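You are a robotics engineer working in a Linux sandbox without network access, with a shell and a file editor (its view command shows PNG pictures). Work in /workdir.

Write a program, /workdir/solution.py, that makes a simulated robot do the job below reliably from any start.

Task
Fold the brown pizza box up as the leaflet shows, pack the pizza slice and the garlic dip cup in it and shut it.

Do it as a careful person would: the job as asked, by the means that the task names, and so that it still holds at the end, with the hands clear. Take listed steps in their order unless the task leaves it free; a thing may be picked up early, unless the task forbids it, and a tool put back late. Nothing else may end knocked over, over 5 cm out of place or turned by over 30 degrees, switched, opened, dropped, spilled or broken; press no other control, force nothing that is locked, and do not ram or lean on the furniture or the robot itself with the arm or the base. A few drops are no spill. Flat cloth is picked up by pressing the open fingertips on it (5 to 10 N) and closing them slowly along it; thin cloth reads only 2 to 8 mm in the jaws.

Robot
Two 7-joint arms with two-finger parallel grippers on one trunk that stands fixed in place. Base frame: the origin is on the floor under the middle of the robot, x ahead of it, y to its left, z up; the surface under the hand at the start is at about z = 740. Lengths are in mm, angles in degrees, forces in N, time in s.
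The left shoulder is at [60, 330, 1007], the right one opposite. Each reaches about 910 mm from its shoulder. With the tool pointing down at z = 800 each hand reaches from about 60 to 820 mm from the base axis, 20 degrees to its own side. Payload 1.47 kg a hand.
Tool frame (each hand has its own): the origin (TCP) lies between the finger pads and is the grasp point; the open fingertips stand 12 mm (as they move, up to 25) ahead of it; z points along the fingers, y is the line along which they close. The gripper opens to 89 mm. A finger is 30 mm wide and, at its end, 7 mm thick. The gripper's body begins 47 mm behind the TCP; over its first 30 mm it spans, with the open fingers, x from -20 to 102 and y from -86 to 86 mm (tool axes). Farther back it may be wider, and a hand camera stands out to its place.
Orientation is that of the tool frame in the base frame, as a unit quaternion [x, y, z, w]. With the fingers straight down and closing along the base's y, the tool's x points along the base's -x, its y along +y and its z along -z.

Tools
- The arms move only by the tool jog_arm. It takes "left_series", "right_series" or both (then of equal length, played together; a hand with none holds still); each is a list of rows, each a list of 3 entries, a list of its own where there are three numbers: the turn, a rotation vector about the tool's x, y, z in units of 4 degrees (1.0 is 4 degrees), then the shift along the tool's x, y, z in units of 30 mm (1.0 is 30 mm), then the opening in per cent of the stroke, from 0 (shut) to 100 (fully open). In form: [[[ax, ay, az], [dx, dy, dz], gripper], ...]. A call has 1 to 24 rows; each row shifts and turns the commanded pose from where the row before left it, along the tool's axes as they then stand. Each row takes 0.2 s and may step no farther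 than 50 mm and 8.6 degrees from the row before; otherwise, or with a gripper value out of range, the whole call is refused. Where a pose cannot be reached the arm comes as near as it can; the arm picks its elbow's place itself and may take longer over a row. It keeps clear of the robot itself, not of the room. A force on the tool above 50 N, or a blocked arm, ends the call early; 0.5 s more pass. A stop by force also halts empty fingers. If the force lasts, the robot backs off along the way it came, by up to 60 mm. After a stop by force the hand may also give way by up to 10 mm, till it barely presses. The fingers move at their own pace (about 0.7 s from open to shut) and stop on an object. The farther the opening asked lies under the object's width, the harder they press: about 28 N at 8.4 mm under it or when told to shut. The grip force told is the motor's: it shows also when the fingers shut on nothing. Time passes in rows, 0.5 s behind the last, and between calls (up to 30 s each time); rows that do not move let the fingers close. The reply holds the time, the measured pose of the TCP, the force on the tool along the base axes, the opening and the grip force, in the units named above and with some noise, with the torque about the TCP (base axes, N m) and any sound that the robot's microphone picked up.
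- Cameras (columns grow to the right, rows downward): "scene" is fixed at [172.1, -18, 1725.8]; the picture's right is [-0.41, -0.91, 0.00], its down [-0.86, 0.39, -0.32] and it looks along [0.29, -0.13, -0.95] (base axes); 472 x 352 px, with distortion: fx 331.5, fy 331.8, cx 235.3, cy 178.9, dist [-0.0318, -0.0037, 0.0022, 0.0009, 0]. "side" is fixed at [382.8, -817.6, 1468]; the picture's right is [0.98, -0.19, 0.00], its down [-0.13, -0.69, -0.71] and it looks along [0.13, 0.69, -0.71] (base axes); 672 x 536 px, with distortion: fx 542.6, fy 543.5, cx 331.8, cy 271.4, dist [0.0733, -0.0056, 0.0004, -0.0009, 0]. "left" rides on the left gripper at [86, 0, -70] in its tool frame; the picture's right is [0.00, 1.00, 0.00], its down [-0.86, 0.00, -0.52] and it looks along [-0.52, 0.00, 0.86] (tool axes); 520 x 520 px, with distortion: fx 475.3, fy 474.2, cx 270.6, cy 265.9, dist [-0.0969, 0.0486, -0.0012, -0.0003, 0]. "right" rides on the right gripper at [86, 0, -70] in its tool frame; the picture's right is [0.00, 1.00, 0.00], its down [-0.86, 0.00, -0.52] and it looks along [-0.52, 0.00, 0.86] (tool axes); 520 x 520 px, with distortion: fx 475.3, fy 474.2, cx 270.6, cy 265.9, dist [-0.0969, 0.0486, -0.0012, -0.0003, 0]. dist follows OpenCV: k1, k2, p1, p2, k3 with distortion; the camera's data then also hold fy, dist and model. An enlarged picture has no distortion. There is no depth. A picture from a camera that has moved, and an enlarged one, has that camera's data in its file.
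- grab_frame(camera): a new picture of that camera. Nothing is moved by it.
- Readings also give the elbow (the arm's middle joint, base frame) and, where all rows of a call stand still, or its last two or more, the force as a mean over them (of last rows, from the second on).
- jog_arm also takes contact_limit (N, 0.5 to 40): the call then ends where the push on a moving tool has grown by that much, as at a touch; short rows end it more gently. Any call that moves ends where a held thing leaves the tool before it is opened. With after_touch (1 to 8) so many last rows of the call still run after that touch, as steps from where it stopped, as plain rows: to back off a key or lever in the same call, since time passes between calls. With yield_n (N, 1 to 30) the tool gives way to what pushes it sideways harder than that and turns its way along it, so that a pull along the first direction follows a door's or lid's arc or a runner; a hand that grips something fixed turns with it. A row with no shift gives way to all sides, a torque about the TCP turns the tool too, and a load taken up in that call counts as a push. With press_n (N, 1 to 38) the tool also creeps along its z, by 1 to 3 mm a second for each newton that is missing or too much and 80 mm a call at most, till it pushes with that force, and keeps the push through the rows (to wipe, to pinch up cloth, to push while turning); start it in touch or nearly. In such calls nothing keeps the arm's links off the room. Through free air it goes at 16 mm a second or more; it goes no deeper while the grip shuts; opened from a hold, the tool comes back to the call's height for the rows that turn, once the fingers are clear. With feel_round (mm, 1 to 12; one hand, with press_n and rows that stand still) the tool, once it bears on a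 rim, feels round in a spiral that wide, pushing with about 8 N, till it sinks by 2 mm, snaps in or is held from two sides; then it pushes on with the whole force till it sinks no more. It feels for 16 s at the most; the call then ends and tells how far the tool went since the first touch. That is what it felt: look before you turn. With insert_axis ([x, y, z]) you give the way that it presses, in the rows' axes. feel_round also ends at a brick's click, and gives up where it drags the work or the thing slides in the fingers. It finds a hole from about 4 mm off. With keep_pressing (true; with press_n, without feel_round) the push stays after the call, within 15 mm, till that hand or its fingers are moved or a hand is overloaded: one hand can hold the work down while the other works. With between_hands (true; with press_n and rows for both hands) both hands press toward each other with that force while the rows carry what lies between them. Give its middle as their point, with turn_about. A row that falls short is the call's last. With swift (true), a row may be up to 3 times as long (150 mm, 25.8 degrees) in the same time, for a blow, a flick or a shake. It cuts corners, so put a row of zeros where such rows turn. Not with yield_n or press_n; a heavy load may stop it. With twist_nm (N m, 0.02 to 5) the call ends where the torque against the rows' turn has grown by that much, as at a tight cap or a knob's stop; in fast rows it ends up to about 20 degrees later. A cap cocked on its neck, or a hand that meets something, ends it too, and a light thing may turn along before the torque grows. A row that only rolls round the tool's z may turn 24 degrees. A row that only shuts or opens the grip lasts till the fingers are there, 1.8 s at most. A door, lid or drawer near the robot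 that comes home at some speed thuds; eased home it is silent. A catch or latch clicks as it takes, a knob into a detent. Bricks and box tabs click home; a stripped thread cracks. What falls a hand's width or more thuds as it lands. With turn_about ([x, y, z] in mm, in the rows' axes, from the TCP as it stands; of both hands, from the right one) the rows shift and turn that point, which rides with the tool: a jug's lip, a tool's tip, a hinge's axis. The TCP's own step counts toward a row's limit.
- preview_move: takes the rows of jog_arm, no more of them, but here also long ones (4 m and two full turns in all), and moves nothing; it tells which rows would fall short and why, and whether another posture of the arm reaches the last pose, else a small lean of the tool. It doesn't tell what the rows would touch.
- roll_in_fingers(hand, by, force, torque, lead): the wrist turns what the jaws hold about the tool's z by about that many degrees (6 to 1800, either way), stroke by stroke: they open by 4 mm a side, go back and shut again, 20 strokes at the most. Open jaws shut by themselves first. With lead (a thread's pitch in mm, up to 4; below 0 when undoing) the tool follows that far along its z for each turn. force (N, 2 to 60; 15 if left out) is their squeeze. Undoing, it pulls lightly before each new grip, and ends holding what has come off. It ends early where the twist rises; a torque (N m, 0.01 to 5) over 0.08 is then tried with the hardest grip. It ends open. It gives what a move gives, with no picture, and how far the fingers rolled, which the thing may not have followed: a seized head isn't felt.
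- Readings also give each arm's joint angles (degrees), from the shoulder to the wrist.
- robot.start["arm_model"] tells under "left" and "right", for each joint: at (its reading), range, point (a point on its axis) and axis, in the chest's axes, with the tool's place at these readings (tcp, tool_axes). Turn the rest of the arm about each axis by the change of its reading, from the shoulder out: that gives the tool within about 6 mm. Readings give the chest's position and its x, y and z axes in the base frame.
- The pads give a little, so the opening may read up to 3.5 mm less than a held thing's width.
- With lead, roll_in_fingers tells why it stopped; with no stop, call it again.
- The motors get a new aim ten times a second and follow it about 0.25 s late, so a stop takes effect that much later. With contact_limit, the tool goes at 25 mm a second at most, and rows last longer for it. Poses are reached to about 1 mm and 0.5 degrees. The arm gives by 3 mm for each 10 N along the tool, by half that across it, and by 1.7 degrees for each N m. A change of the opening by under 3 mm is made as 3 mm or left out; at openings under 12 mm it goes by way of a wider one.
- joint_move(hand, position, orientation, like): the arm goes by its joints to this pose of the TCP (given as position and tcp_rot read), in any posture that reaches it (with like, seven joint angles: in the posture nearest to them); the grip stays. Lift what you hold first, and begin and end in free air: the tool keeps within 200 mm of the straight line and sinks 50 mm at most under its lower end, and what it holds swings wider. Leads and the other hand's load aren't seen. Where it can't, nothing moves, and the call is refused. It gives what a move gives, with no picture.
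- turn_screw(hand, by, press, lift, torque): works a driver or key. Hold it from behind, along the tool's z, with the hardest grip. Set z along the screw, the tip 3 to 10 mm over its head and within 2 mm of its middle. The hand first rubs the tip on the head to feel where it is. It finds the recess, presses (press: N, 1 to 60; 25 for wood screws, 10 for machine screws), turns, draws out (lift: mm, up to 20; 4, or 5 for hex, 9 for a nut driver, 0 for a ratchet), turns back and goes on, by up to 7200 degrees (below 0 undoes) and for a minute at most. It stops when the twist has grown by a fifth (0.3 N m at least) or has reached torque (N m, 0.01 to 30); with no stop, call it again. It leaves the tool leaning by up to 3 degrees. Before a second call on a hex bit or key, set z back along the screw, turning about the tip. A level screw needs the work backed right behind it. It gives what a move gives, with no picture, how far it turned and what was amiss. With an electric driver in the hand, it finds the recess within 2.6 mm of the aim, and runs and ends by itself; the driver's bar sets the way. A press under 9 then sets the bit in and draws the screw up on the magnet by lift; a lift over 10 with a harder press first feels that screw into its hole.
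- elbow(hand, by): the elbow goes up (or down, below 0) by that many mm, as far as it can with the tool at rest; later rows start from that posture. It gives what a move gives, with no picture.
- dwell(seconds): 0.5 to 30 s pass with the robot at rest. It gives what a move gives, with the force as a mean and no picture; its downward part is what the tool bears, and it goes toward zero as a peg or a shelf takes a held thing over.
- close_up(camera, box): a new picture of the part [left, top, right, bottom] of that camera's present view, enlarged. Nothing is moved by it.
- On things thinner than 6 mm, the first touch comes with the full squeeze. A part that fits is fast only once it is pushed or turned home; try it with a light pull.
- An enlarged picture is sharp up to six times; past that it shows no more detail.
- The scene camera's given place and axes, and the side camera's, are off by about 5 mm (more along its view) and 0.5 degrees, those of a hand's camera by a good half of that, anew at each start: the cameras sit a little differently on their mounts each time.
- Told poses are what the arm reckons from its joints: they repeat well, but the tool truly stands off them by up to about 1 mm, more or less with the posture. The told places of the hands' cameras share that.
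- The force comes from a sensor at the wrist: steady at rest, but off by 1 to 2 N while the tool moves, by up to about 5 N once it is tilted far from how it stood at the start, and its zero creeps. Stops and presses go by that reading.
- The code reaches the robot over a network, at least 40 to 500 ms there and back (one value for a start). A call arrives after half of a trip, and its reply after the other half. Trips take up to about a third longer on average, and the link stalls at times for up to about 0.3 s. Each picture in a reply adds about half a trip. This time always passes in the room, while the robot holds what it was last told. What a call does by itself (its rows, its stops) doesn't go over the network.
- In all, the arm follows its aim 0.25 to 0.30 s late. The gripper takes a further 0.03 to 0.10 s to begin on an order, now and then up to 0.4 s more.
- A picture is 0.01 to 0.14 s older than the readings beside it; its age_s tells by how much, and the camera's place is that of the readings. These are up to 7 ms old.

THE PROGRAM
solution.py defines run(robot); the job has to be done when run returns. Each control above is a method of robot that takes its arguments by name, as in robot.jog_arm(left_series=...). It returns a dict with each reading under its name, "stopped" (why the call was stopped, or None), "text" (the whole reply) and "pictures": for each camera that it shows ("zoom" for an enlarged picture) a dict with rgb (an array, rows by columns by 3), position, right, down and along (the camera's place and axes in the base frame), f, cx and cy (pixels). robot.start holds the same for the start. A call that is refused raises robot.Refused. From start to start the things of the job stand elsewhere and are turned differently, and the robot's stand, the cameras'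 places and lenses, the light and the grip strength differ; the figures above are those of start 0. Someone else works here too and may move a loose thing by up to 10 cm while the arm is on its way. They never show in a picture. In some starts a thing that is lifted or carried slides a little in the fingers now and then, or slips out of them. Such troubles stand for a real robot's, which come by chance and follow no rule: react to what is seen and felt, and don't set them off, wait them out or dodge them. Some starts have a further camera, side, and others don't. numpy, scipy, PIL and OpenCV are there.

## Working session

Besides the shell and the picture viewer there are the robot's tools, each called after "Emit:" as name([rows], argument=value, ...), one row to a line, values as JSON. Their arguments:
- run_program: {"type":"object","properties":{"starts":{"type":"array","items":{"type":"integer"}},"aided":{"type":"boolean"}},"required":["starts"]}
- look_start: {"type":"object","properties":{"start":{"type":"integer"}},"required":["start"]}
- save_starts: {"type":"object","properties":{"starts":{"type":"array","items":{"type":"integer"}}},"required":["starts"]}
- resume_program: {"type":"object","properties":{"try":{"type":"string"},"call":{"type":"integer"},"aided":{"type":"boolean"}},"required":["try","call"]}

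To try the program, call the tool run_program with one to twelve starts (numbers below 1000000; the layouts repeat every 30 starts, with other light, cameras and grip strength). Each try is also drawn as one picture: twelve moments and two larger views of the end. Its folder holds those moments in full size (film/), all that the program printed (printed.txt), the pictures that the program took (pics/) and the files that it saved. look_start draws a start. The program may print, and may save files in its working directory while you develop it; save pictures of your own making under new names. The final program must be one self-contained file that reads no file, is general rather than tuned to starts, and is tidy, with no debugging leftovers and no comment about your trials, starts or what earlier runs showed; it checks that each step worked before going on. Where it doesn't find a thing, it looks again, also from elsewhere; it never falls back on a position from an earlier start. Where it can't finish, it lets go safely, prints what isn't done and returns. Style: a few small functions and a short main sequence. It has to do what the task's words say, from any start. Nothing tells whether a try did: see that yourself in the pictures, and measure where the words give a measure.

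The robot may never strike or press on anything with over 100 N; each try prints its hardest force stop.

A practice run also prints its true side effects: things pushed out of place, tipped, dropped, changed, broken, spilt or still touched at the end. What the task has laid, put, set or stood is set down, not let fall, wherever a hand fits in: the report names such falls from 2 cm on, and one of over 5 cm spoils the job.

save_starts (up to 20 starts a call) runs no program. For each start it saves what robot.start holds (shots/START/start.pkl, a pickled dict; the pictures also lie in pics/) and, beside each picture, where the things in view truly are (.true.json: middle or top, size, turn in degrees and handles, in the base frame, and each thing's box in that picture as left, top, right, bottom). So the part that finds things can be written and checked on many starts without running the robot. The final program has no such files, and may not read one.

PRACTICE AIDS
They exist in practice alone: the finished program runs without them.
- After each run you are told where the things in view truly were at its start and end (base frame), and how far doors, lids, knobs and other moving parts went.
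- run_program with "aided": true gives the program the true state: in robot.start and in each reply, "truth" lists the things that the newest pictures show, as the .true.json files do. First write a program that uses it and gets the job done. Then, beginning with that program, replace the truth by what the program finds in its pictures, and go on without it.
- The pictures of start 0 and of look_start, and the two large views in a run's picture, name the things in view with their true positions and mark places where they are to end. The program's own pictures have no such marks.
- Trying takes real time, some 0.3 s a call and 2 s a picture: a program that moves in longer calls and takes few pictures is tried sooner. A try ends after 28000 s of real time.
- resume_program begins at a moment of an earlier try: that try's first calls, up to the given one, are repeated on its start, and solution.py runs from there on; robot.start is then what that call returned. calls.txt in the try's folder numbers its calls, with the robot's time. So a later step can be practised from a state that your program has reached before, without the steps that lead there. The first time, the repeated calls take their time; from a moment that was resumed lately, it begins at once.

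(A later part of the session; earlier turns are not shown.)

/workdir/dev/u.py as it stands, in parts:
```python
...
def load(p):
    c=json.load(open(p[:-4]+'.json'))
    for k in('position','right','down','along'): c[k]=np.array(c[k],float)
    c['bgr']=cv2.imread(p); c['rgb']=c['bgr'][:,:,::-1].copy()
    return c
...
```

View /workdir/pics/m.png

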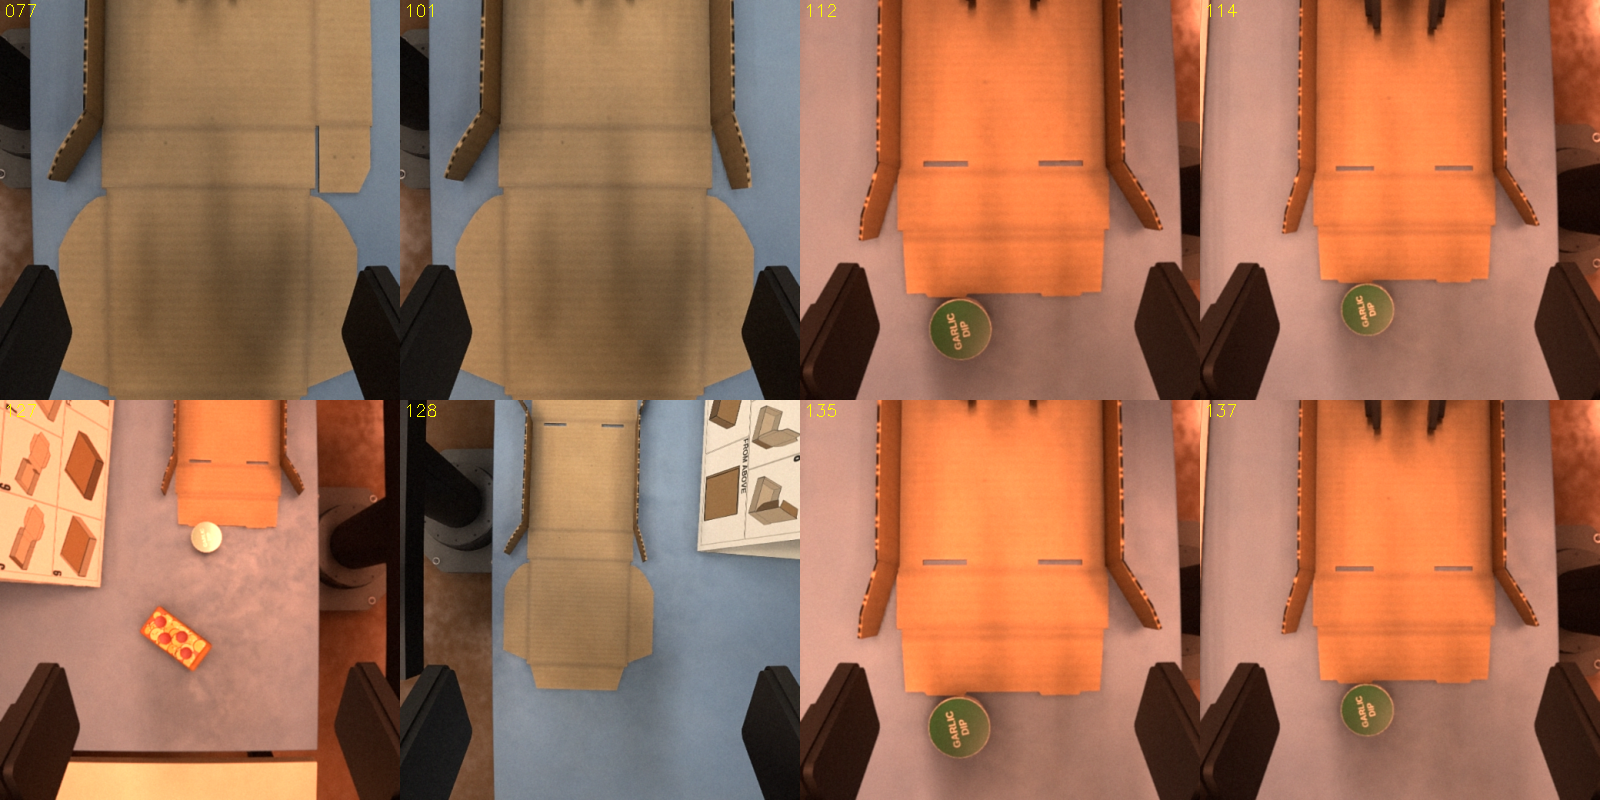

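Emit:
save_starts(starts=[30,31,32,33,34,35,36,37,38,39,40,41,42,43,44,45,46,47,48,49])

```text
shots/30: start.pkl, pics/000_scene.true.json, pics/000_right.true.json, pics/000_left.true.json, pics/000_side.true.json
shots/31: start.pkl, pics/000_scene.true.json, pics/000_right.true.json, pics/000_left.true.json, pics/000_side.true.json
shots/32: start.pkl, pics/000_scene.true.json, pics/000_right.true.json, pics/000_left.true.json, pics/000_side.true.json
shots/33: start.pkl, pics/000_scene.true.json, pics/000_right.true.json, pics/000_left.true.json, pics/000_side.true.json
shots/34: start.pkl, pics/000_scene.true.json, pics/000_right.true.json, pics/000_left.true.json, pics/000_side.true.json
shots/35: start.pkl, pics/000_scene.true.json, pics/000_right.true.json, pics/000_left.true.json, pics/000_side.true.json
shots/36: start.pkl, pics/000_scene.true.json, pics/000_right.true.json, pics/000_left.true.json, pics/000_side.true.json
shots/37: start.pkl, pics/000_scene.true.json, pics/000_right.true.json, pics/000_left.true.json, pics/000_side.true.json
shots/38: start.pkl, pics/000_scene.true.json, pics/000_right.true.json, pics/000_left.true.json, pics/000_side.true.json
shots/39: start.pkl, pics/000_scene.true.json, pics/000_right.true.json, pics/000_left.true.json, pics/000_side.true.json
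shots/40: start.pkl, pics/000_scene.true.json, pics/000_right.true.json, pics/000_left.true.json, pics/000_side.true.json
shots/41: start.pkl, pics/000_scene.true.json, pics/000_right.true.json, pics/000_left.true.json, pics/000_side.true.json
shots/42: start.pkl, pics/000_scene.true.json, pics/000_right.true.json, pics/000_left.true.json, pics/000_side.true.json
shots/43: start.pkl, pics/000_scene.true.json, pics/000_right.true.json, pics/000_left.true.json, pics/000_side.true.json
shots/44: start.pkl, pics/000_scene.true.json, pics/000_right.true.json, pics/000_left.true.json, pics/000_side.true.json
shots/45: start.pkl, pics/000_scene.true.json, pics/000_right.true.json, pics/000_left.true.json, pics/000_side.true.json
shots/46: start.pkl, pics/000_scene.true.json, pics/000_right.true.json, pics/000_left.true.json, pics/000_side.true.json
shots/47: start.pkl, pics/000_scene.true.json, pics/000_right.true.json, pics/000_left.true.json, pics/000_side.true.json
shots/48: start.pkl, pics/000_scene.true.json, pics/000_right.true.json, pics/000_left.true.json, pics/000_side.true.json
shots/49: start.pkl, pics/000_scene.true.json, pics/000_right.true.json, pics/000_left.true.json, pics/000_side.true.json
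```

Emit:
save_starts(starts=[50,51,52,53,54,55,56,57,58,59,60,61,62,63,64,65,66,67,68,69])

```text
shots/50: start.pkl, pics/000_scene.true.json, pics/000_right.true.json, pics/000_left.true.json, pics/000_side.true.json
shots/51: start.pkl, pics/000_scene.true.json, pics/000_right.true.json, pics/000_left.true.json, pics/000_side.true.json
shots/52: start.pkl, pics/000_scene.true.json, pics/000_right.true.json, pics/000_left.true.json, pics/000_side.true.json
shots/53: start.pkl, pics/000_scene.true.json, pics/000_right.true.json, pics/000_left.true.json, pics/000_side.true.json
shots/54: start.pkl, pics/000_scene.true.json, pics/000_right.true.json, pics/000_left.true.json, pics/000_side.true.json
shots/55: start.pkl, pics/000_scene.true.json, pics/000_right.true.json, pics/000_left.true.json, pics/000_side.true.json
shots/56: start.pkl, pics/000_scene.true.json, pics/000_right.true.json, pics/000_left.true.json, pics/000_side.true.json
shots/57: start.pkl, pics/000_scene.true.json, pics/000_right.true.json, pics/000_left.true.json, pics/000_side.true.json
shots/58: start.pkl, pics/000_scene.true.json, pics/000_right.true.json, pics/000_left.true.json, pics/000_side.true.json
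shots/59: start.pkl, pics/000_scene.true.json, pics/000_right.true.json, pics/000_left.true.json, pics/000_side.true.json
shots/60: start.pkl, pics/000_scene.true.json, pics/000_right.true.json, pics/000_left.true.json, pics/000_side.true.json
shots/61: start.pkl, pics/000_scene.true.json, pics/000_right.true.json, pics/000_left.true.json, pics/000_side.true.json
shots/62: start.pkl, pics/000_scene.true.json, pics/000_right.true.json, pics/000_left.true.json, pics/000_side.true.json
shots/63: start.pkl, pics/000_scene.true.json, pics/000_right.true.json, pics/000_left.true.json, pics/000_side.true.json
shots/64: start.pkl, pics/000_scene.true.json, pics/000_right.true.json, pics/000_left.true.json, pics/000_side.true.json
shots/65: start.pkl, pics/000_scene.true.json, pics/000_right.true.json, pics/000_left.true.json, pics/000_side.true.json
shots/66: start.pkl, pics/000_scene.true.json, pics/000_right.true.json, pics/000_left.true.json, pics/000_side.true.json
shots/67: start.pkl, pics/000_scene.true.json, pics/000_right.true.json, pics/000_left.true.json, pics/000_side.true.json
shots/68: start.pkl, pics/000_scene.true.json, pics/000_right.true.json, pics/000_left.true.json, pics/000_side.true.json
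shots/69: start.pkl, pics/000_scene.true.json, pics/000_right.true.json, pics/000_left.true.json, pics/000_side.true.json
```

Emit:
save_starts(starts=[70,71,72,73,74,75,76,77,78,79,80,81,82,83,84,85,86,87,88,89])

```text
shots/70: start.pkl, pics/000_scene.true.json, pics/000_right.true.json, pics/000_left.true.json, pics/000_side.true.json
shots/71: start.pkl, pics/000_scene.true.json, pics/000_right.true.json, pics/000_left.true.json, pics/000_side.true.json
shots/72: start.pkl, pics/000_scene.true.json, pics/000_right.true.json, pics/000_left.true.json, pics/000_side.true.json
shots/73: start.pkl, pics/000_scene.true.json, pics/000_right.true.json, pics/000_left.true.json, pics/000_side.true.json
shots/74: start.pkl, pics/000_scene.true.json, pics/000_right.true.json, pics/000_left.true.json, pics/000_side.true.json
shots/75: start.pkl, pics/000_scene.true.json, pics/000_right.true.json, pics/000_left.true.json, pics/000_side.true.json
shots/76: start.pkl, pics/000_scene.true.json, pics/000_right.true.json, pics/000_left.true.json, pics/000_side.true.json
shots/77: start.pkl, pics/000_scene.true.json, pics/000_right.true.json, pics/000_left.true.json, pics/000_side.true.json
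shots/78: start.pkl, pics/000_scene.true.json, pics/000_right.true.json, pics/000_left.true.json, pics/000_side.true.json
shots/79: start.pkl, pics/000_scene.true.json, pics/000_right.true.json, pics/000_left.true.json, pics/000_side.true.json
shots/80: start.pkl, pics/000_scene.true.json, pics/000_right.true.json, pics/000_left.true.json, pics/000_side.true.json
shots/81: start.pkl, pics/000_scene.true.json, pics/000_right.true.json, pics/000_left.true.json, pics/000_side.true.json
shots/82: start.pkl, pics/000_scene.true.json, pics/000_right.true.json, pics/000_left.true.json, pics/000_side.true.json
shots/83: start.pkl, pics/000_scene.true.json, pics/000_right.true.json, pics/000_left.true.json, pics/000_side.true.json
shots/84: start.pkl, pics/000_scene.true.json, pics/000_right.true.json, pics/000_left.true.json, pics/000_side.true.json
shots/85: start.pkl, pics/000_scene.true.json, pics/000_right.true.json, pics/000_left.true.json, pics/000_side.true.json
shots/86: start.pkl, pics/000_scene.true.json, pics/000_right.true.json, pics/000_left.true.json, pics/000_side.true.json
shots/87: start.pkl, pics/000_scene.true.json, pics/000_right.true.json, pics/000_left.true.json, pics/000_side.true.json
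shots/88: start.pkl, pics/000_scene.true.json, pics/000_right.true.json, pics/000_left.true.json, pics/000_side.true.json
shots/89: start.pkl, pics/000_scene.true.json, pics/000_right.true.json, pics/000_left.true.json, pics/000_side.true.json
```

Emit:
save_starts(starts=[90,91,92,93,94,95,96,97,98,99,100,101,102,103,104,105,106,107,108,109])

```text
shots/90: start.pkl, pics/000_scene.true.json, pics/000_right.true.json, pics/000_left.true.json, pics/000_side.true.json
shots/91: start.pkl, pics/000_scene.true.json, pics/000_right.true.json, pics/000_left.true.json, pics/000_side.true.json
shots/92: start.pkl, pics/000_scene.true.json, pics/000_right.true.json, pics/000_left.true.json, pics/000_side.true.json
shots/93: start.pkl, pics/000_scene.true.json, pics/000_right.true.json, pics/000_left.true.json, pics/000_side.true.json
shots/94: start.pkl, pics/000_scene.true.json, pics/000_right.true.json, pics/000_left.true.json, pics/000_side.true.json
shots/95: start.pkl, pics/000_scene.true.json, pics/000_right.true.json, pics/000_left.true.json, pics/000_side.true.json
shots/96: start.pkl, pics/000_scene.true.json, pics/000_right.true.json, pics/000_left.true.json, pics/000_side.true.json
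shots/97: start.pkl, pics/000_scene.true.json, pics/000_right.true.json, pics/000_left.true.json, pics/000_side.true.json
shots/98: start.pkl, pics/000_scene.true.json, pics/000_right.true.json, pics/000_left.true.json, pics/000_side.true.json
shots/99: start.pkl, pics/000_scene.true.json, pics/000_right.true.json, pics/000_left.true.json, pics/000_side.true.json
shots/100: start.pkl, pics/000_scene.true.json, pics/000_right.true.json, pics/000_left.true.json, pics/000_side.true.json
shots/101: start.pkl, pics/000_scene.true.json, pics/000_right.true.json, pics/000_left.true.json, pics/000_side.true.json
shots/102: start.pkl, pics/000_scene.true.json, pics/000_right.true.json, pics/000_left.true.json, pics/000_side.true.json
shots/103: start.pkl, pics/000_scene.true.json, pics/000_right.true.json, pics/000_left.true.json, pics/000_side.true.json
shots/104: start.pkl, pics/000_scene.true.json, pics/000_right.true.json, pics/000_left.true.json, pics/000_side.true.json
shots/105: start.pkl, pics/000_scene.true.json, pics/000_right.true.json, pics/000_left.true.json, pics/000_side.true.json
shots/106: start.pkl, pics/000_scene.true.json, pics/000_right.true.json, pics/000_left.true.json, pics/000_side.true.json
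shots/107: start.pkl, pics/000_scene.true.json, pics/000_right.true.json, pics/000_left.true.json, pics/000_side.true.json
shots/108: start.pkl, pics/000_scene.true.json, pics/000_right.true.json, pics/000_left.true.json, pics/000_side.true.json
shots/109: start.pkl, pics/000_scene.true.json, pics/000_right.true.json, pics/000_left.true.json, pics/000_side.true.json
```

Emit:
save_starts(starts=[110,111,112,113,114,115,116,117,118,119,120,121,122,123,124,125,126,127,128,129])

```text
shots/110: start.pkl, pics/000_scene.true.json, pics/000_right.true.json, pics/000_left.true.json, pics/000_side.true.json
shots/111: start.pkl, pics/000_scene.true.json, pics/000_right.true.json, pics/000_left.true.json, pics/000_side.true.json
shots/112: start.pkl, pics/000_scene.true.json, pics/000_right.true.json, pics/000_left.true.json, pics/000_side.true.json
shots/113: start.pkl, pics/000_scene.true.json, pics/000_right.true.json, pics/000_left.true.json, pics/000_side.true.json
shots/114: start.pkl, pics/000_scene.true.json, pics/000_right.true.json, pics/000_left.true.json, pics/000_side.true.json
shots/115: start.pkl, pics/000_scene.true.json, pics/000_right.true.json, pics/000_left.true.json, pics/000_side.true.json
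shots/116: start.pkl, pics/000_scene.true.json, pics/000_right.true.json, pics/000_left.true.json, pics/000_side.true.json
shots/117: start.pkl, pics/000_scene.true.json, pics/000_right.true.json, pics/000_left.true.json, pics/000_side.true.json
shots/118: start.pkl, pics/000_scene.true.json, pics/000_right.true.json, pics/000_left.true.json, pics/000_side.true.json
shots/119: start.pkl, pics/000_scene.true.json, pics/000_right.true.json, pics/000_left.true.json, pics/000_side.true.json
shots/120: start.pkl, pics/000_scene.true.json, pics/000_right.true.json, pics/000_left.true.json, pics/000_side.true.json
shots/121: start.pkl, pics/000_scene.true.json, pics/000_right.true.json, pics/000_left.true.json, pics/000_side.true.json
shots/122: start.pkl, pics/000_scene.true.json, pics/000_right.true.json, pics/000_left.true.json, pics/000_side.true.json
shots/123: start.pkl, pics/000_scene.true.json, pics/000_right.true.json, pics/000_left.true.json, pics/000_side.true.json
shots/124: start.pkl, pics/000_scene.true.json, pics/000_right.true.json, pics/000_left.true.json, pics/000_side.true.json
shots/125: start.pkl, pics/000_scene.true.json, pics/000_right.true.json, pics/000_left.true.json, pics/000_side.true.json
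shots/126: start.pkl, pics/000_scene.true.json, pics/000_right.true.json, pics/000_left.true.json, pics/000_side.true.json
shots/127: start.pkl, pics/000_scene.true.json, pics/000_right.true.json, pics/000_left.true.json, pics/000_side.true.json
shots/128: start.pkl, pics/000_scene.true.json, pics/000_right.true.json, pics/000_left.true.json, pics/000_side.true.json
shots/129: start.pkl, pics/000_scene.true.json, pics/000_right.true.json, pics/000_left.true.json, pics/000_side.true.json
```

```bash
cd /workdir; python3 - <<'E'
import pickle,cv2,numpy as np
W=84
rows=[]
ims=[]
for s in range(130):
    st=pickle.load(open(f'shots/{s}/start.pkl','rb'))
    im=np.hstack([cv2.resize(st['pictures'][h]['rgb'],(W,W),interpolation=cv2.INTER_AREA) for h in('left','right')])[:,:,::-1].copy()
    cv2.putText(im,str(s),(2,12),0,.4,(0,255,255),1); ims.append(im)
cv2.imwrite('pics/m.png',np.vstack([np.hstack(ims[k:k+10]) for k in range(0,130,10)]))
E
```

```text
(no output)
```

View /workdir/pics/m.png

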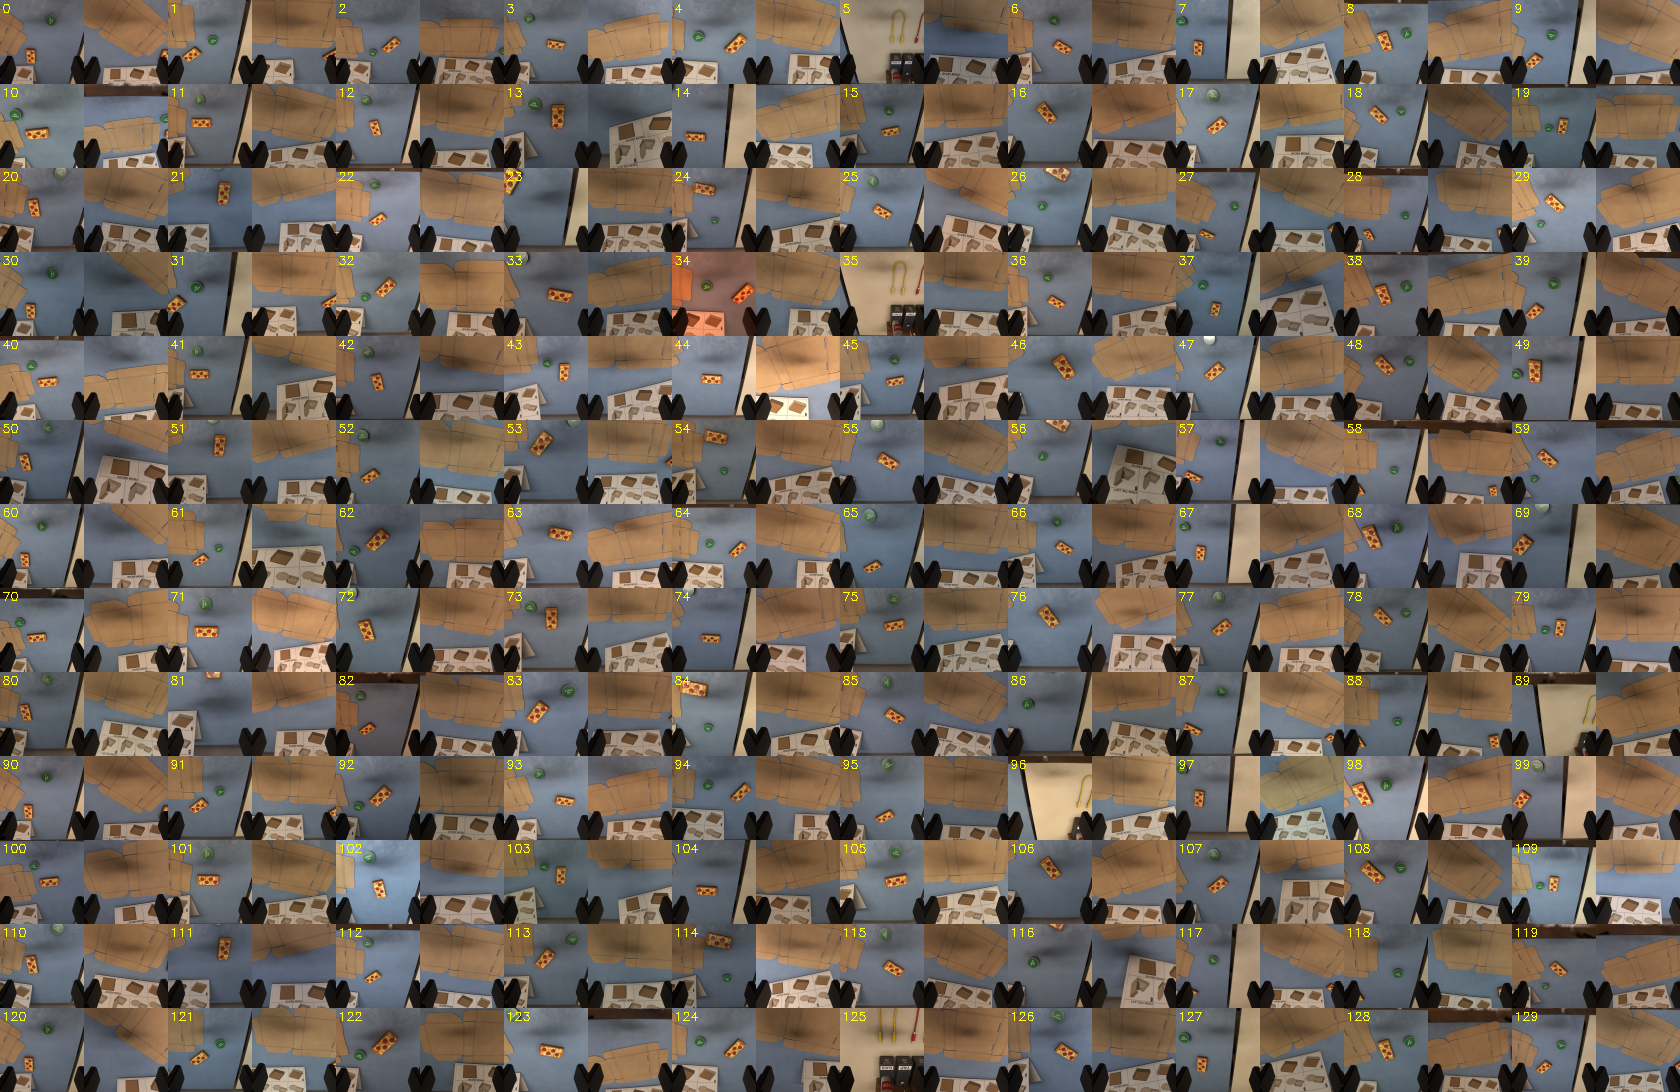

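```bash
cd /workdir; wc -l src/*.py; cat mk.sh; cat src/a_geometry.py src/b_vision.py
```

```text
  128 src/a_geometry.py
  183 src/b_vision.py
  305 src/c_rig.py
  272 src/d_fold.py
  163 src/e_pack.py
   58 src/f_main.py
 1109 total
#!/bin/bash
# ./mk.sh [file with a dev run()]  -> dev build;  ./mk.sh final -> tidy build
cd /workdir
if [ "$1" = final ]; then cat src/[a-z]_*.py | grep -v '#D$' > solution.py
else { cat src/[a-z]_*.py dev/wrap.py; python3 -c "
import pickle;print('MODEL=',pickle.load(open('shots/0/start.pkl','rb'))['arm_model'])"; [ -n "$1" ] && cat "$1"; } > solution.py; fi
python3 -m py_compile solution.py
"""Fold a flat pizza box as its leaflet shows, pack the slice and the dip cup, and shut it.

Lengths are in mm, angles in degrees, forces in N. Unless said otherwise, places are in the box
frame: its origin is on the table under the middle of the base, X points to the far side wall,
Y to the front wall and Z up.
"""
import re
from contextlib import suppress

import cv2
import numpy as np
from numpy.linalg import inv, norm
from scipy.optimize import least_squares
from scipy.spatial.transform import Rotation

X, Y, Z = np.eye(3)
HANDS = ("left", "right")
TABLE = 740.0  # height of the table in the base frame
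STROKE = 88.8  # full opening of a gripper
CARD = 2.6  # thickness of the card
WALL = 48.5  # height of a wall, from crease to crease

# The far half of each panel of the flat blank; the near half is its mirror image.
PANELS = {
    "base": [(0, -91.5), (86.5, -91.5), (86.5, 91.5), (0, 91.5)],
    "sides": [(86.5, -89), (135, -89), (135, 89), (86.5, 89)],
    "front ears": [(90, 89), (133, 89), (133, 128.5), (123, 148.5), (90, 148.5)],
    "back ears": [(90, -89), (90, -143), (123, -143), (133.5, -123), (133.5, -89)],
    "front wall": [(0, 91.5), (87.5, 91.5), (87.5, 141), (0, 141)],
    "inner wall": [(0, 141), (84, 141), (81, 193), (65, 193), (63, 196), (33, 196), (31, 193), (0, 193)],
    "slots": [(29.5, 83), (29.5, 88), (66, 88), (66, 83)],  # holes in the base, for the tabs
    "lid": [(0, -91.5), (0, -313), (83, -313), (83, -140), (86.5, -140), (86.5, -91.5)],
    "wings": [(83, -145), (83, -306), (123, -290), (123, -190), (114, -172), (106, -160), (97, -150.5)],
    "flap": [(0, -313), (0, -353), (66, -353), (78, -313)],
}

# Length, width and height; where each goes in the box, and which way the hand then faces.
FOOD = {
    "pizza slice": {"size": (110, 54, 20), "place": (-32, -6), "azimuth": -90, "opening": 44},
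    "dip cup": {"size": (48, 48, 24), "place": (36, -6), "azimuth": 0, "opening": 44},
}


class Trouble(Exception):
    """A step did not work out."""


# ---------------------------------------------------------------- geometry

def vec(*parts):
    return np.array(parts, float)


def cos_sin(angle):
    return np.cos(np.radians(angle)), np.sin(np.radians(angle))


def turn(axis, angle):
    return Rotation.from_rotvec(np.radians(angle) * np.asarray(axis) / norm(axis)).as_matrix()


def pose(place, axes=np.eye(3)):
    return np.vstack([np.c_[axes, place], [0, 0, 0, 1]])


def on_table(x, y, yaw):
    return pose([x, y, TABLE], turn(Z, yaw))


def apply(frame, points):
    return np.asarray(points, float) @ frame[:3, :3].T + frame[:3, 3]


def rotvec(frame):
    return Rotation.from_matrix(frame[:3, :3]).as_rotvec(degrees=True)


def glide(start, end, step, swing):
    """Poses from start to end, at most step mm and swing degrees apart."""
    shift, spin = end[:3, 3] - start[:3, 3], rotvec(inv(start) @ end)
    count = max(1, int(np.ceil(max(norm(shift) / step, norm(spin) / swing) - 1e-6)))
    return [pose(start[:3, 3] + t * shift,
                 start[:3, :3] @ Rotation.from_rotvec(t * spin, degrees=True).as_matrix())
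            for t in np.arange(1, count + 1) / count]


def facing(side, lean):
    """Tool axes: fingers down, camera toward side, the hand leaning away from that side."""
    c, s = cos_sin(lean)
    x, z = side * c + Z * s, side * s - Z * c
    return np.c_[x, np.cross(z, x), z]


def fingertip(axes, width, side=None, corner=0):
    """In tool axes: the pad's end on the finger toward side (else midway), at a corner (-1, 0, 1)."""
    ahead = np.interp(width / STROKE, [0, .12, .25, .5, .75, 1], [24.3, 25, 25.2, 23.7, 19.4, 12.5])
    return vec(15 * corner, 0 if side is None else np.sign(axes[:, 1] @ side) * width / 2, ahead)


def finger(place, axes, width, side=None, corner=0):
    """A waypoint (pose, opening) that puts that fingertip at place."""
    return pose(np.asarray(place) - axes @ fingertip(axes, width, side, corner), axes), width


def covers(panels, points):
    """Which of the points lie on the named panels of the flat blank."""
    shapes = [np.float32(PANELS[name]) for name in panels]
    return np.array([any(cv2.pointPolygonTest(shape, (abs(x), y), False) >= 0 for shape in shapes)
                     for x, y in points[:, :2].tolist()])


def outline(flat):
    """Points round the flat panels, their outward normals, and which lie at a raised panel's foot."""
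    points, normals, holes = [], [], []
    for name in flat:
        for start, end in zip(np.array(PANELS[name]), np.roll(PANELS[name], -1, 0)):
            length = norm(end - start)
            way = np.r_[end - start, 0] / length
            for along in np.arange(1.5, length - 1.4, .5 if length < 6 else 3):
                points.append(np.r_[start, 0] + along * way)
                normals.append(np.cross(way, Z))
                holes.append(name == "slots")
    points, normals = (np.vstack([v, np.multiply(v, [-1, 1, 1])]) for v in (points, normals))
    holes = np.tile(holes, 2)
    keep = holes | ~covers(flat, points + 4 * normals)
    foot = ~holes & covers(set(PANELS) - set(flat), points + normals)
    return (points + normals * foot[:, None] * CARD / 2)[keep], normals[keep], foot[keep]


# ---------------------------------------------------------------- seeing

BROWN, BLUE = .36, .14  # log(red / blue): card is above the first, the table under the second
RED = -.12  # log(green / other colours) is under this on the pepperoni
ODD = .18  # colours farther apart than this belong to different things
IDEAL = (450, -115)  # the place of the box, in the base frame, that suits the arms best
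CELL = 4.0  # of the table's map, which is laid out in the base frame
MAP = np.stack(np.meshgrid(np.arange(120, 900, CELL), np.arange(-760, 560, CELL), [TABLE],
                           indexing="ij"), -1)[:, :, 0]


class Picture:
    """A camera frame without its lens distortion; fix is the error of the camera's mount."""

    def __init__(self, data, fix):
        self.lens = np.array([[data["f"], 0, data["cx"]],
                              [0, data.get("fy", data["f"]), data["cy"]], [0, 0, 1]])
        self.told = pose(data["position"], np.c_[data["right"], data["down"], data["along"]])
        self.fix = fix
        rgb = cv2.undistort(np.float32(data["rgb"]), self.lens, np.float32(data.get("dist", [0] * 5)))
        rgb = cv2.GaussianBlur(rgb, (0, 0), .8) + 4
        dark = cv2.morphologyEx(np.uint8((rgb.max(2) < 45) & (np.ptp(rgb, 2) < 14)), cv2.MORPH_OPEN, np.ones((9, 9)))
        rgb[cv2.dilate(dark, np.ones((13, 13))) > 0] = np.nan  # the fingers and the picture's rim
        self.brown = np.log(rgb[..., 0] / rgb[..., 2])
        self.green = np.log(rgb[..., 1] / np.sqrt(rgb[..., 0] * rgb[..., 2]))
        table = (self.brown > -.5) & (self.brown < .05) & (abs(self.green) < .12)
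        brown, green, light = (layer - (np.median(layer[table]) if table.any() else 0)
                               for layer in (self.brown, self.green, np.log(rgb.mean(2))))
        self.odd = np.hypot(brown, green)  # how far a colour is from the table's
        self.thing = self.odd + np.maximum(0, light - .1) / 2  # counting glare too

    def camera(self):
        return self.told @ pose(self.fix[:3], Rotation.from_rotvec(self.fix[3:], degrees=True).as_matrix())

    def rays(self, points):
        """Directions, in the camera's axes, in which points of the base frame are seen."""
        seen = apply(inv(self.camera()), points)
        return seen / np.maximum(seen[..., 2:], 1e-3)

    def land(self, rays, height):
        """The points of the base frame at which rays come down to a height."""
        camera = self.camera()
        rays = rays @ camera[:3, :3].T
        return camera[:3, 3] + rays * ((height - camera[2, 3]) / rays[:, 2])[:, None]

    def at(self, points, layer="brown"):
        """A colour measure at a grid of points of the base frame; NaN where nothing is seen."""
        pixels = np.float32(self.rays(points) @ self.lens.T)
        return cv2.remap(getattr(self, layer), pixels[..., 0], pixels[..., 1], cv2.INTER_LINEAR,
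                         borderValue=np.nan)


def find_edges(picture, box, flat, reach):
    """Where card meets table within reach of the outline: rays, outline points and normals."""
    points, normals, foot = outline(flat)
    eye = apply(inv(box), picture.camera()[:3, 3])
    outside = ((eye - points) * normals).sum(1)
    rim = foot & (outside < 0) & (points[:, 1] > -85) & ("slots" not in flat)
    points[:, 2] = np.where(rim, WALL + CARD, np.where(outside > 0, 0, CARD))
    steps = np.arange(-reach - 2.5, reach + 2.6, .25)
    profile = picture.at(apply(box, points[:, None] + steps[:, None] * normals[:, None]))
    mean = np.lib.stride_tricks.sliding_window_view(profile, 10, 1).mean(2)
    inner, outer = mean[:, :-11], mean[:, 11:]
    contrast = np.where((inner > BROWN) & (outer < BROWN - .1), inner - outer, 0)
    best = contrast.argmax(1)
    good = (contrast.max(1) > .3) & (best > 0) & (best < contrast.shape[1] - 1)
    good &= ~foot | rim | (outside > .15 * eye[2])
    found = points + steps[10 + best, None] * normals
    return picture.rays(apply(box, found[good])), points[good], normals[good]


def fit_box(pictures, box, flat, reaches=(10, 4, 2), doubt=(20, 20, 5), fixes=()):
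    """Lay the outline on the pictures; the mount errors named in fixes are worked out with it.

    doubt is how far off the given box frame may be: along X, along Y and about Z.
    Returns the box frame, and how many edge points fix it in its least certain direction.
    """
    start = box

    def gaps(guess):
        for fix, value in zip(fixes, guess[3:].reshape(-1, 6)):
            fix[:] = value
        back = inv(start @ pose([*guess[:2], 0], turn(Z, guess[2])))
        return np.concatenate([((apply(back, picture.land(rays, TABLE + points[:, 2])) - points) * normals).sum(1)
                               for picture, (rays, points, normals) in zip(pictures, edges)])

    def misfit(guess):
        gap = gaps(guess)
        return np.r_[gap / (1 + (4 * gap / reach) ** 2) ** .25 / 2, guess / spread]

    spread = np.r_[doubt, np.tile([2, 2, 2, .2, .2, .2], len(fixes))]
    guess = np.concatenate([np.zeros(3), *fixes])
    for reach in reaches:
        edges = [find_edges(picture, box, flat, reach) for picture in pictures]
        guess = least_squares(misfit, guess, x_scale=spread).x
        box = start @ pose([*guess[:2], 0], turn(Z, guess[2]))
    agree = np.vstack([normals for _, _, normals in edges])[abs(gaps(guess)) < 1.5, :2]
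    return box, np.linalg.eigvalsh(agree.T @ agree)[0]


def table_map(pictures, layer):
    """A colour measure over the table; where pictures differ, the one that sees the table counts."""
    return np.fmin.reduce([picture.at(MAP, layer) for picture in pictures])


def stencil(flat, yaw, grow=0):
    """The flat panels as a mask in map cells, with the box's origin in its middle."""
    mask = np.zeros((201, 201), np.uint8)
    for name in flat:
        for mirror in (1, -1):
            shape = np.multiply(PANELS[name], [mirror, 1]) @ turn(Z, yaw)[:2, :2].T
            cv2.fillPoly(mask, [np.int32(np.round(shape[:, ::-1] / CELL)) + 100], 1)
    return cv2.dilate(mask, cv2.getStructuringElement(cv2.MORPH_ELLIPSE, (2 * grow + 1,) * 2))


def find_box(brown, flat):
    """The box frame that best explains the table's map, or None."""
    card = np.float32(brown > BROWN) - np.float32(brown < BLUE)
    best, box = .9, None
    for yaw in range(-60, 61, 2):
        inside = stencil(flat, yaw)
        ring = stencil(flat, yaw, 6) - inside
        score = cv2.filter2D(card, -1, np.float32(inside / inside.sum() - ring / ring.sum()),
                             borderType=cv2.BORDER_CONSTANT)
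        if score.max() > best:
            best, box = score.max(), on_table(*MAP.reshape(-1, 3)[score.argmax(), :2], yaw)
    return box


def best_place(odd, box, flat):
    """A box frame that both arms reach well, on the table and clear of the things on it."""
    blue = np.uint8(odd < ODD)
    _, labels, stats, _ = cv2.connectedComponentsWithStats(cv2.morphologyEx(blue, cv2.MORPH_OPEN, np.ones((7, 7))))
    hull = cv2.convexHull(cv2.findNonZero(np.uint8(labels == 1 + stats[1:, cv2.CC_STAT_AREA].argmax())))
    table = cv2.fillConvexPoly(np.zeros_like(blue), hull, 1)
    local = apply(inv(box), MAP)
    own = cv2.remap(stencil(flat, 0, 3 if "slots" in flat else 8), np.float32(local[..., 1] / CELL + 100),
                    np.float32(local[..., 0] / CELL + 100), cv2.INTER_NEAREST)
    free = np.uint8(blue | own | np.isnan(odd) | (1 - table))
    free = cv2.morphologyEx(free, cv2.MORPH_CLOSE, np.ones((3, 3)))
    room = CELL * np.minimum(cv2.distanceTransform(free, cv2.DIST_L2, 5),
                             cv2.distanceTransform(table, cv2.DIST_L2, 5) + 5)
    cv2.imwrite(f"map_{len(flat)}.png", np.uint8(np.clip(np.hstack([np.nan_to_num(odd) * 300, room * 4]), 0, 255))[::-1])  #D
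    ground = np.vstack([outline(flat)[0][::3], [(x, y, 0) for x in (-60, 0, 60) for y in range(-300, 90, 30)]])
    places = np.array([(x, y) for x in range(380, 541, 10) for y in range(-300, 1, 10)])
    choices = []
    for yaw in (-10, -5, 0, 5, 10):
        cells = np.int32((places[:, None] + (ground @ turn(Z, yaw).T)[:, :2] - MAP[0, 0, :2]) / CELL + .5)
        clear = np.minimum(room[cells[..., 0], cells[..., 1]].min(1), 44)
        score = clear - abs(places - IDEAL) @ [.1, .05] - .6 * abs(yaw)
        choices.append((score.max(), *places[score.argmax()], yaw, clear[score.argmax()]))
    print("place", max(choices))  #D
    return on_table(*max(choices)[1:4])


def find_food(picture, box, name):
    """The frame under a food that lies on the table, with x along its length, or None."""
    length, width, height = FOOD[name]["size"]
    grid = cv2.resize(MAP, None, fx=2, fy=2) + height * Z
    thing = picture.at(grid, "thing")
    beside = (abs(apply(inv(box), grid)[..., :2] - (0, -110)) > (90, 207)).any(2)
    mask = cv2.morphologyEx(np.uint8(beside & (thing > ODD)), cv2.MORPH_CLOSE, np.ones((3, 3)))
    depth = cv2.distanceTransform(mask, cv2.DIST_L2, 5) * CELL / 2
    count, labels = cv2.connectedComponents(np.uint8(depth > 14))  # cores, so that neighbours part
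    for core in (labels == label for label in range(1, count)):
        middle, sides, yaw = cv2.minAreaRect(np.float32(grid[core][:, :2]))
        extra = np.sort(sides) + 28 - (width, length)
        away = cv2.distanceTransform(np.uint8(~core), cv2.DIST_L2, 5) * CELL / 2
        alone = (thing[(away > 20) & (away < 30)] < ODD).mean() > .5
        red = (picture.at(grid, "green")[core] < RED).mean() > .1
        if -10 < extra.min() and extra.max() < 25 and alone and red == (name == "pizza slice"):
            return on_table(*middle, yaw + 90 * (sides[1] > sides[0]))
    return None


def find_packed(picture, box, name):
    """The places in the box (N x 3) at which a food's telling colour shows."""
    grid = np.stack(np.meshgrid(*[np.arange(-80, 81, 2)] * 2, [CARD + FOOD[name]["size"][2]]), -1)[:, :, 0]
    brown, green = (picture.at(apply(box, grid), layer) for layer in ("brown", "green"))
    mask = green < RED if name == "pizza slice" else (brown < BROWN) & (green > -.03)
    size = 4 if name == "pizza slice" else 13  # in cells: under a round of pepperoni, over glare on the cheese
    return grid[cv2.morphologyEx(np.uint8(mask), cv2.MORPH_OPEN, np.ones((size, size))) > 0]
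```

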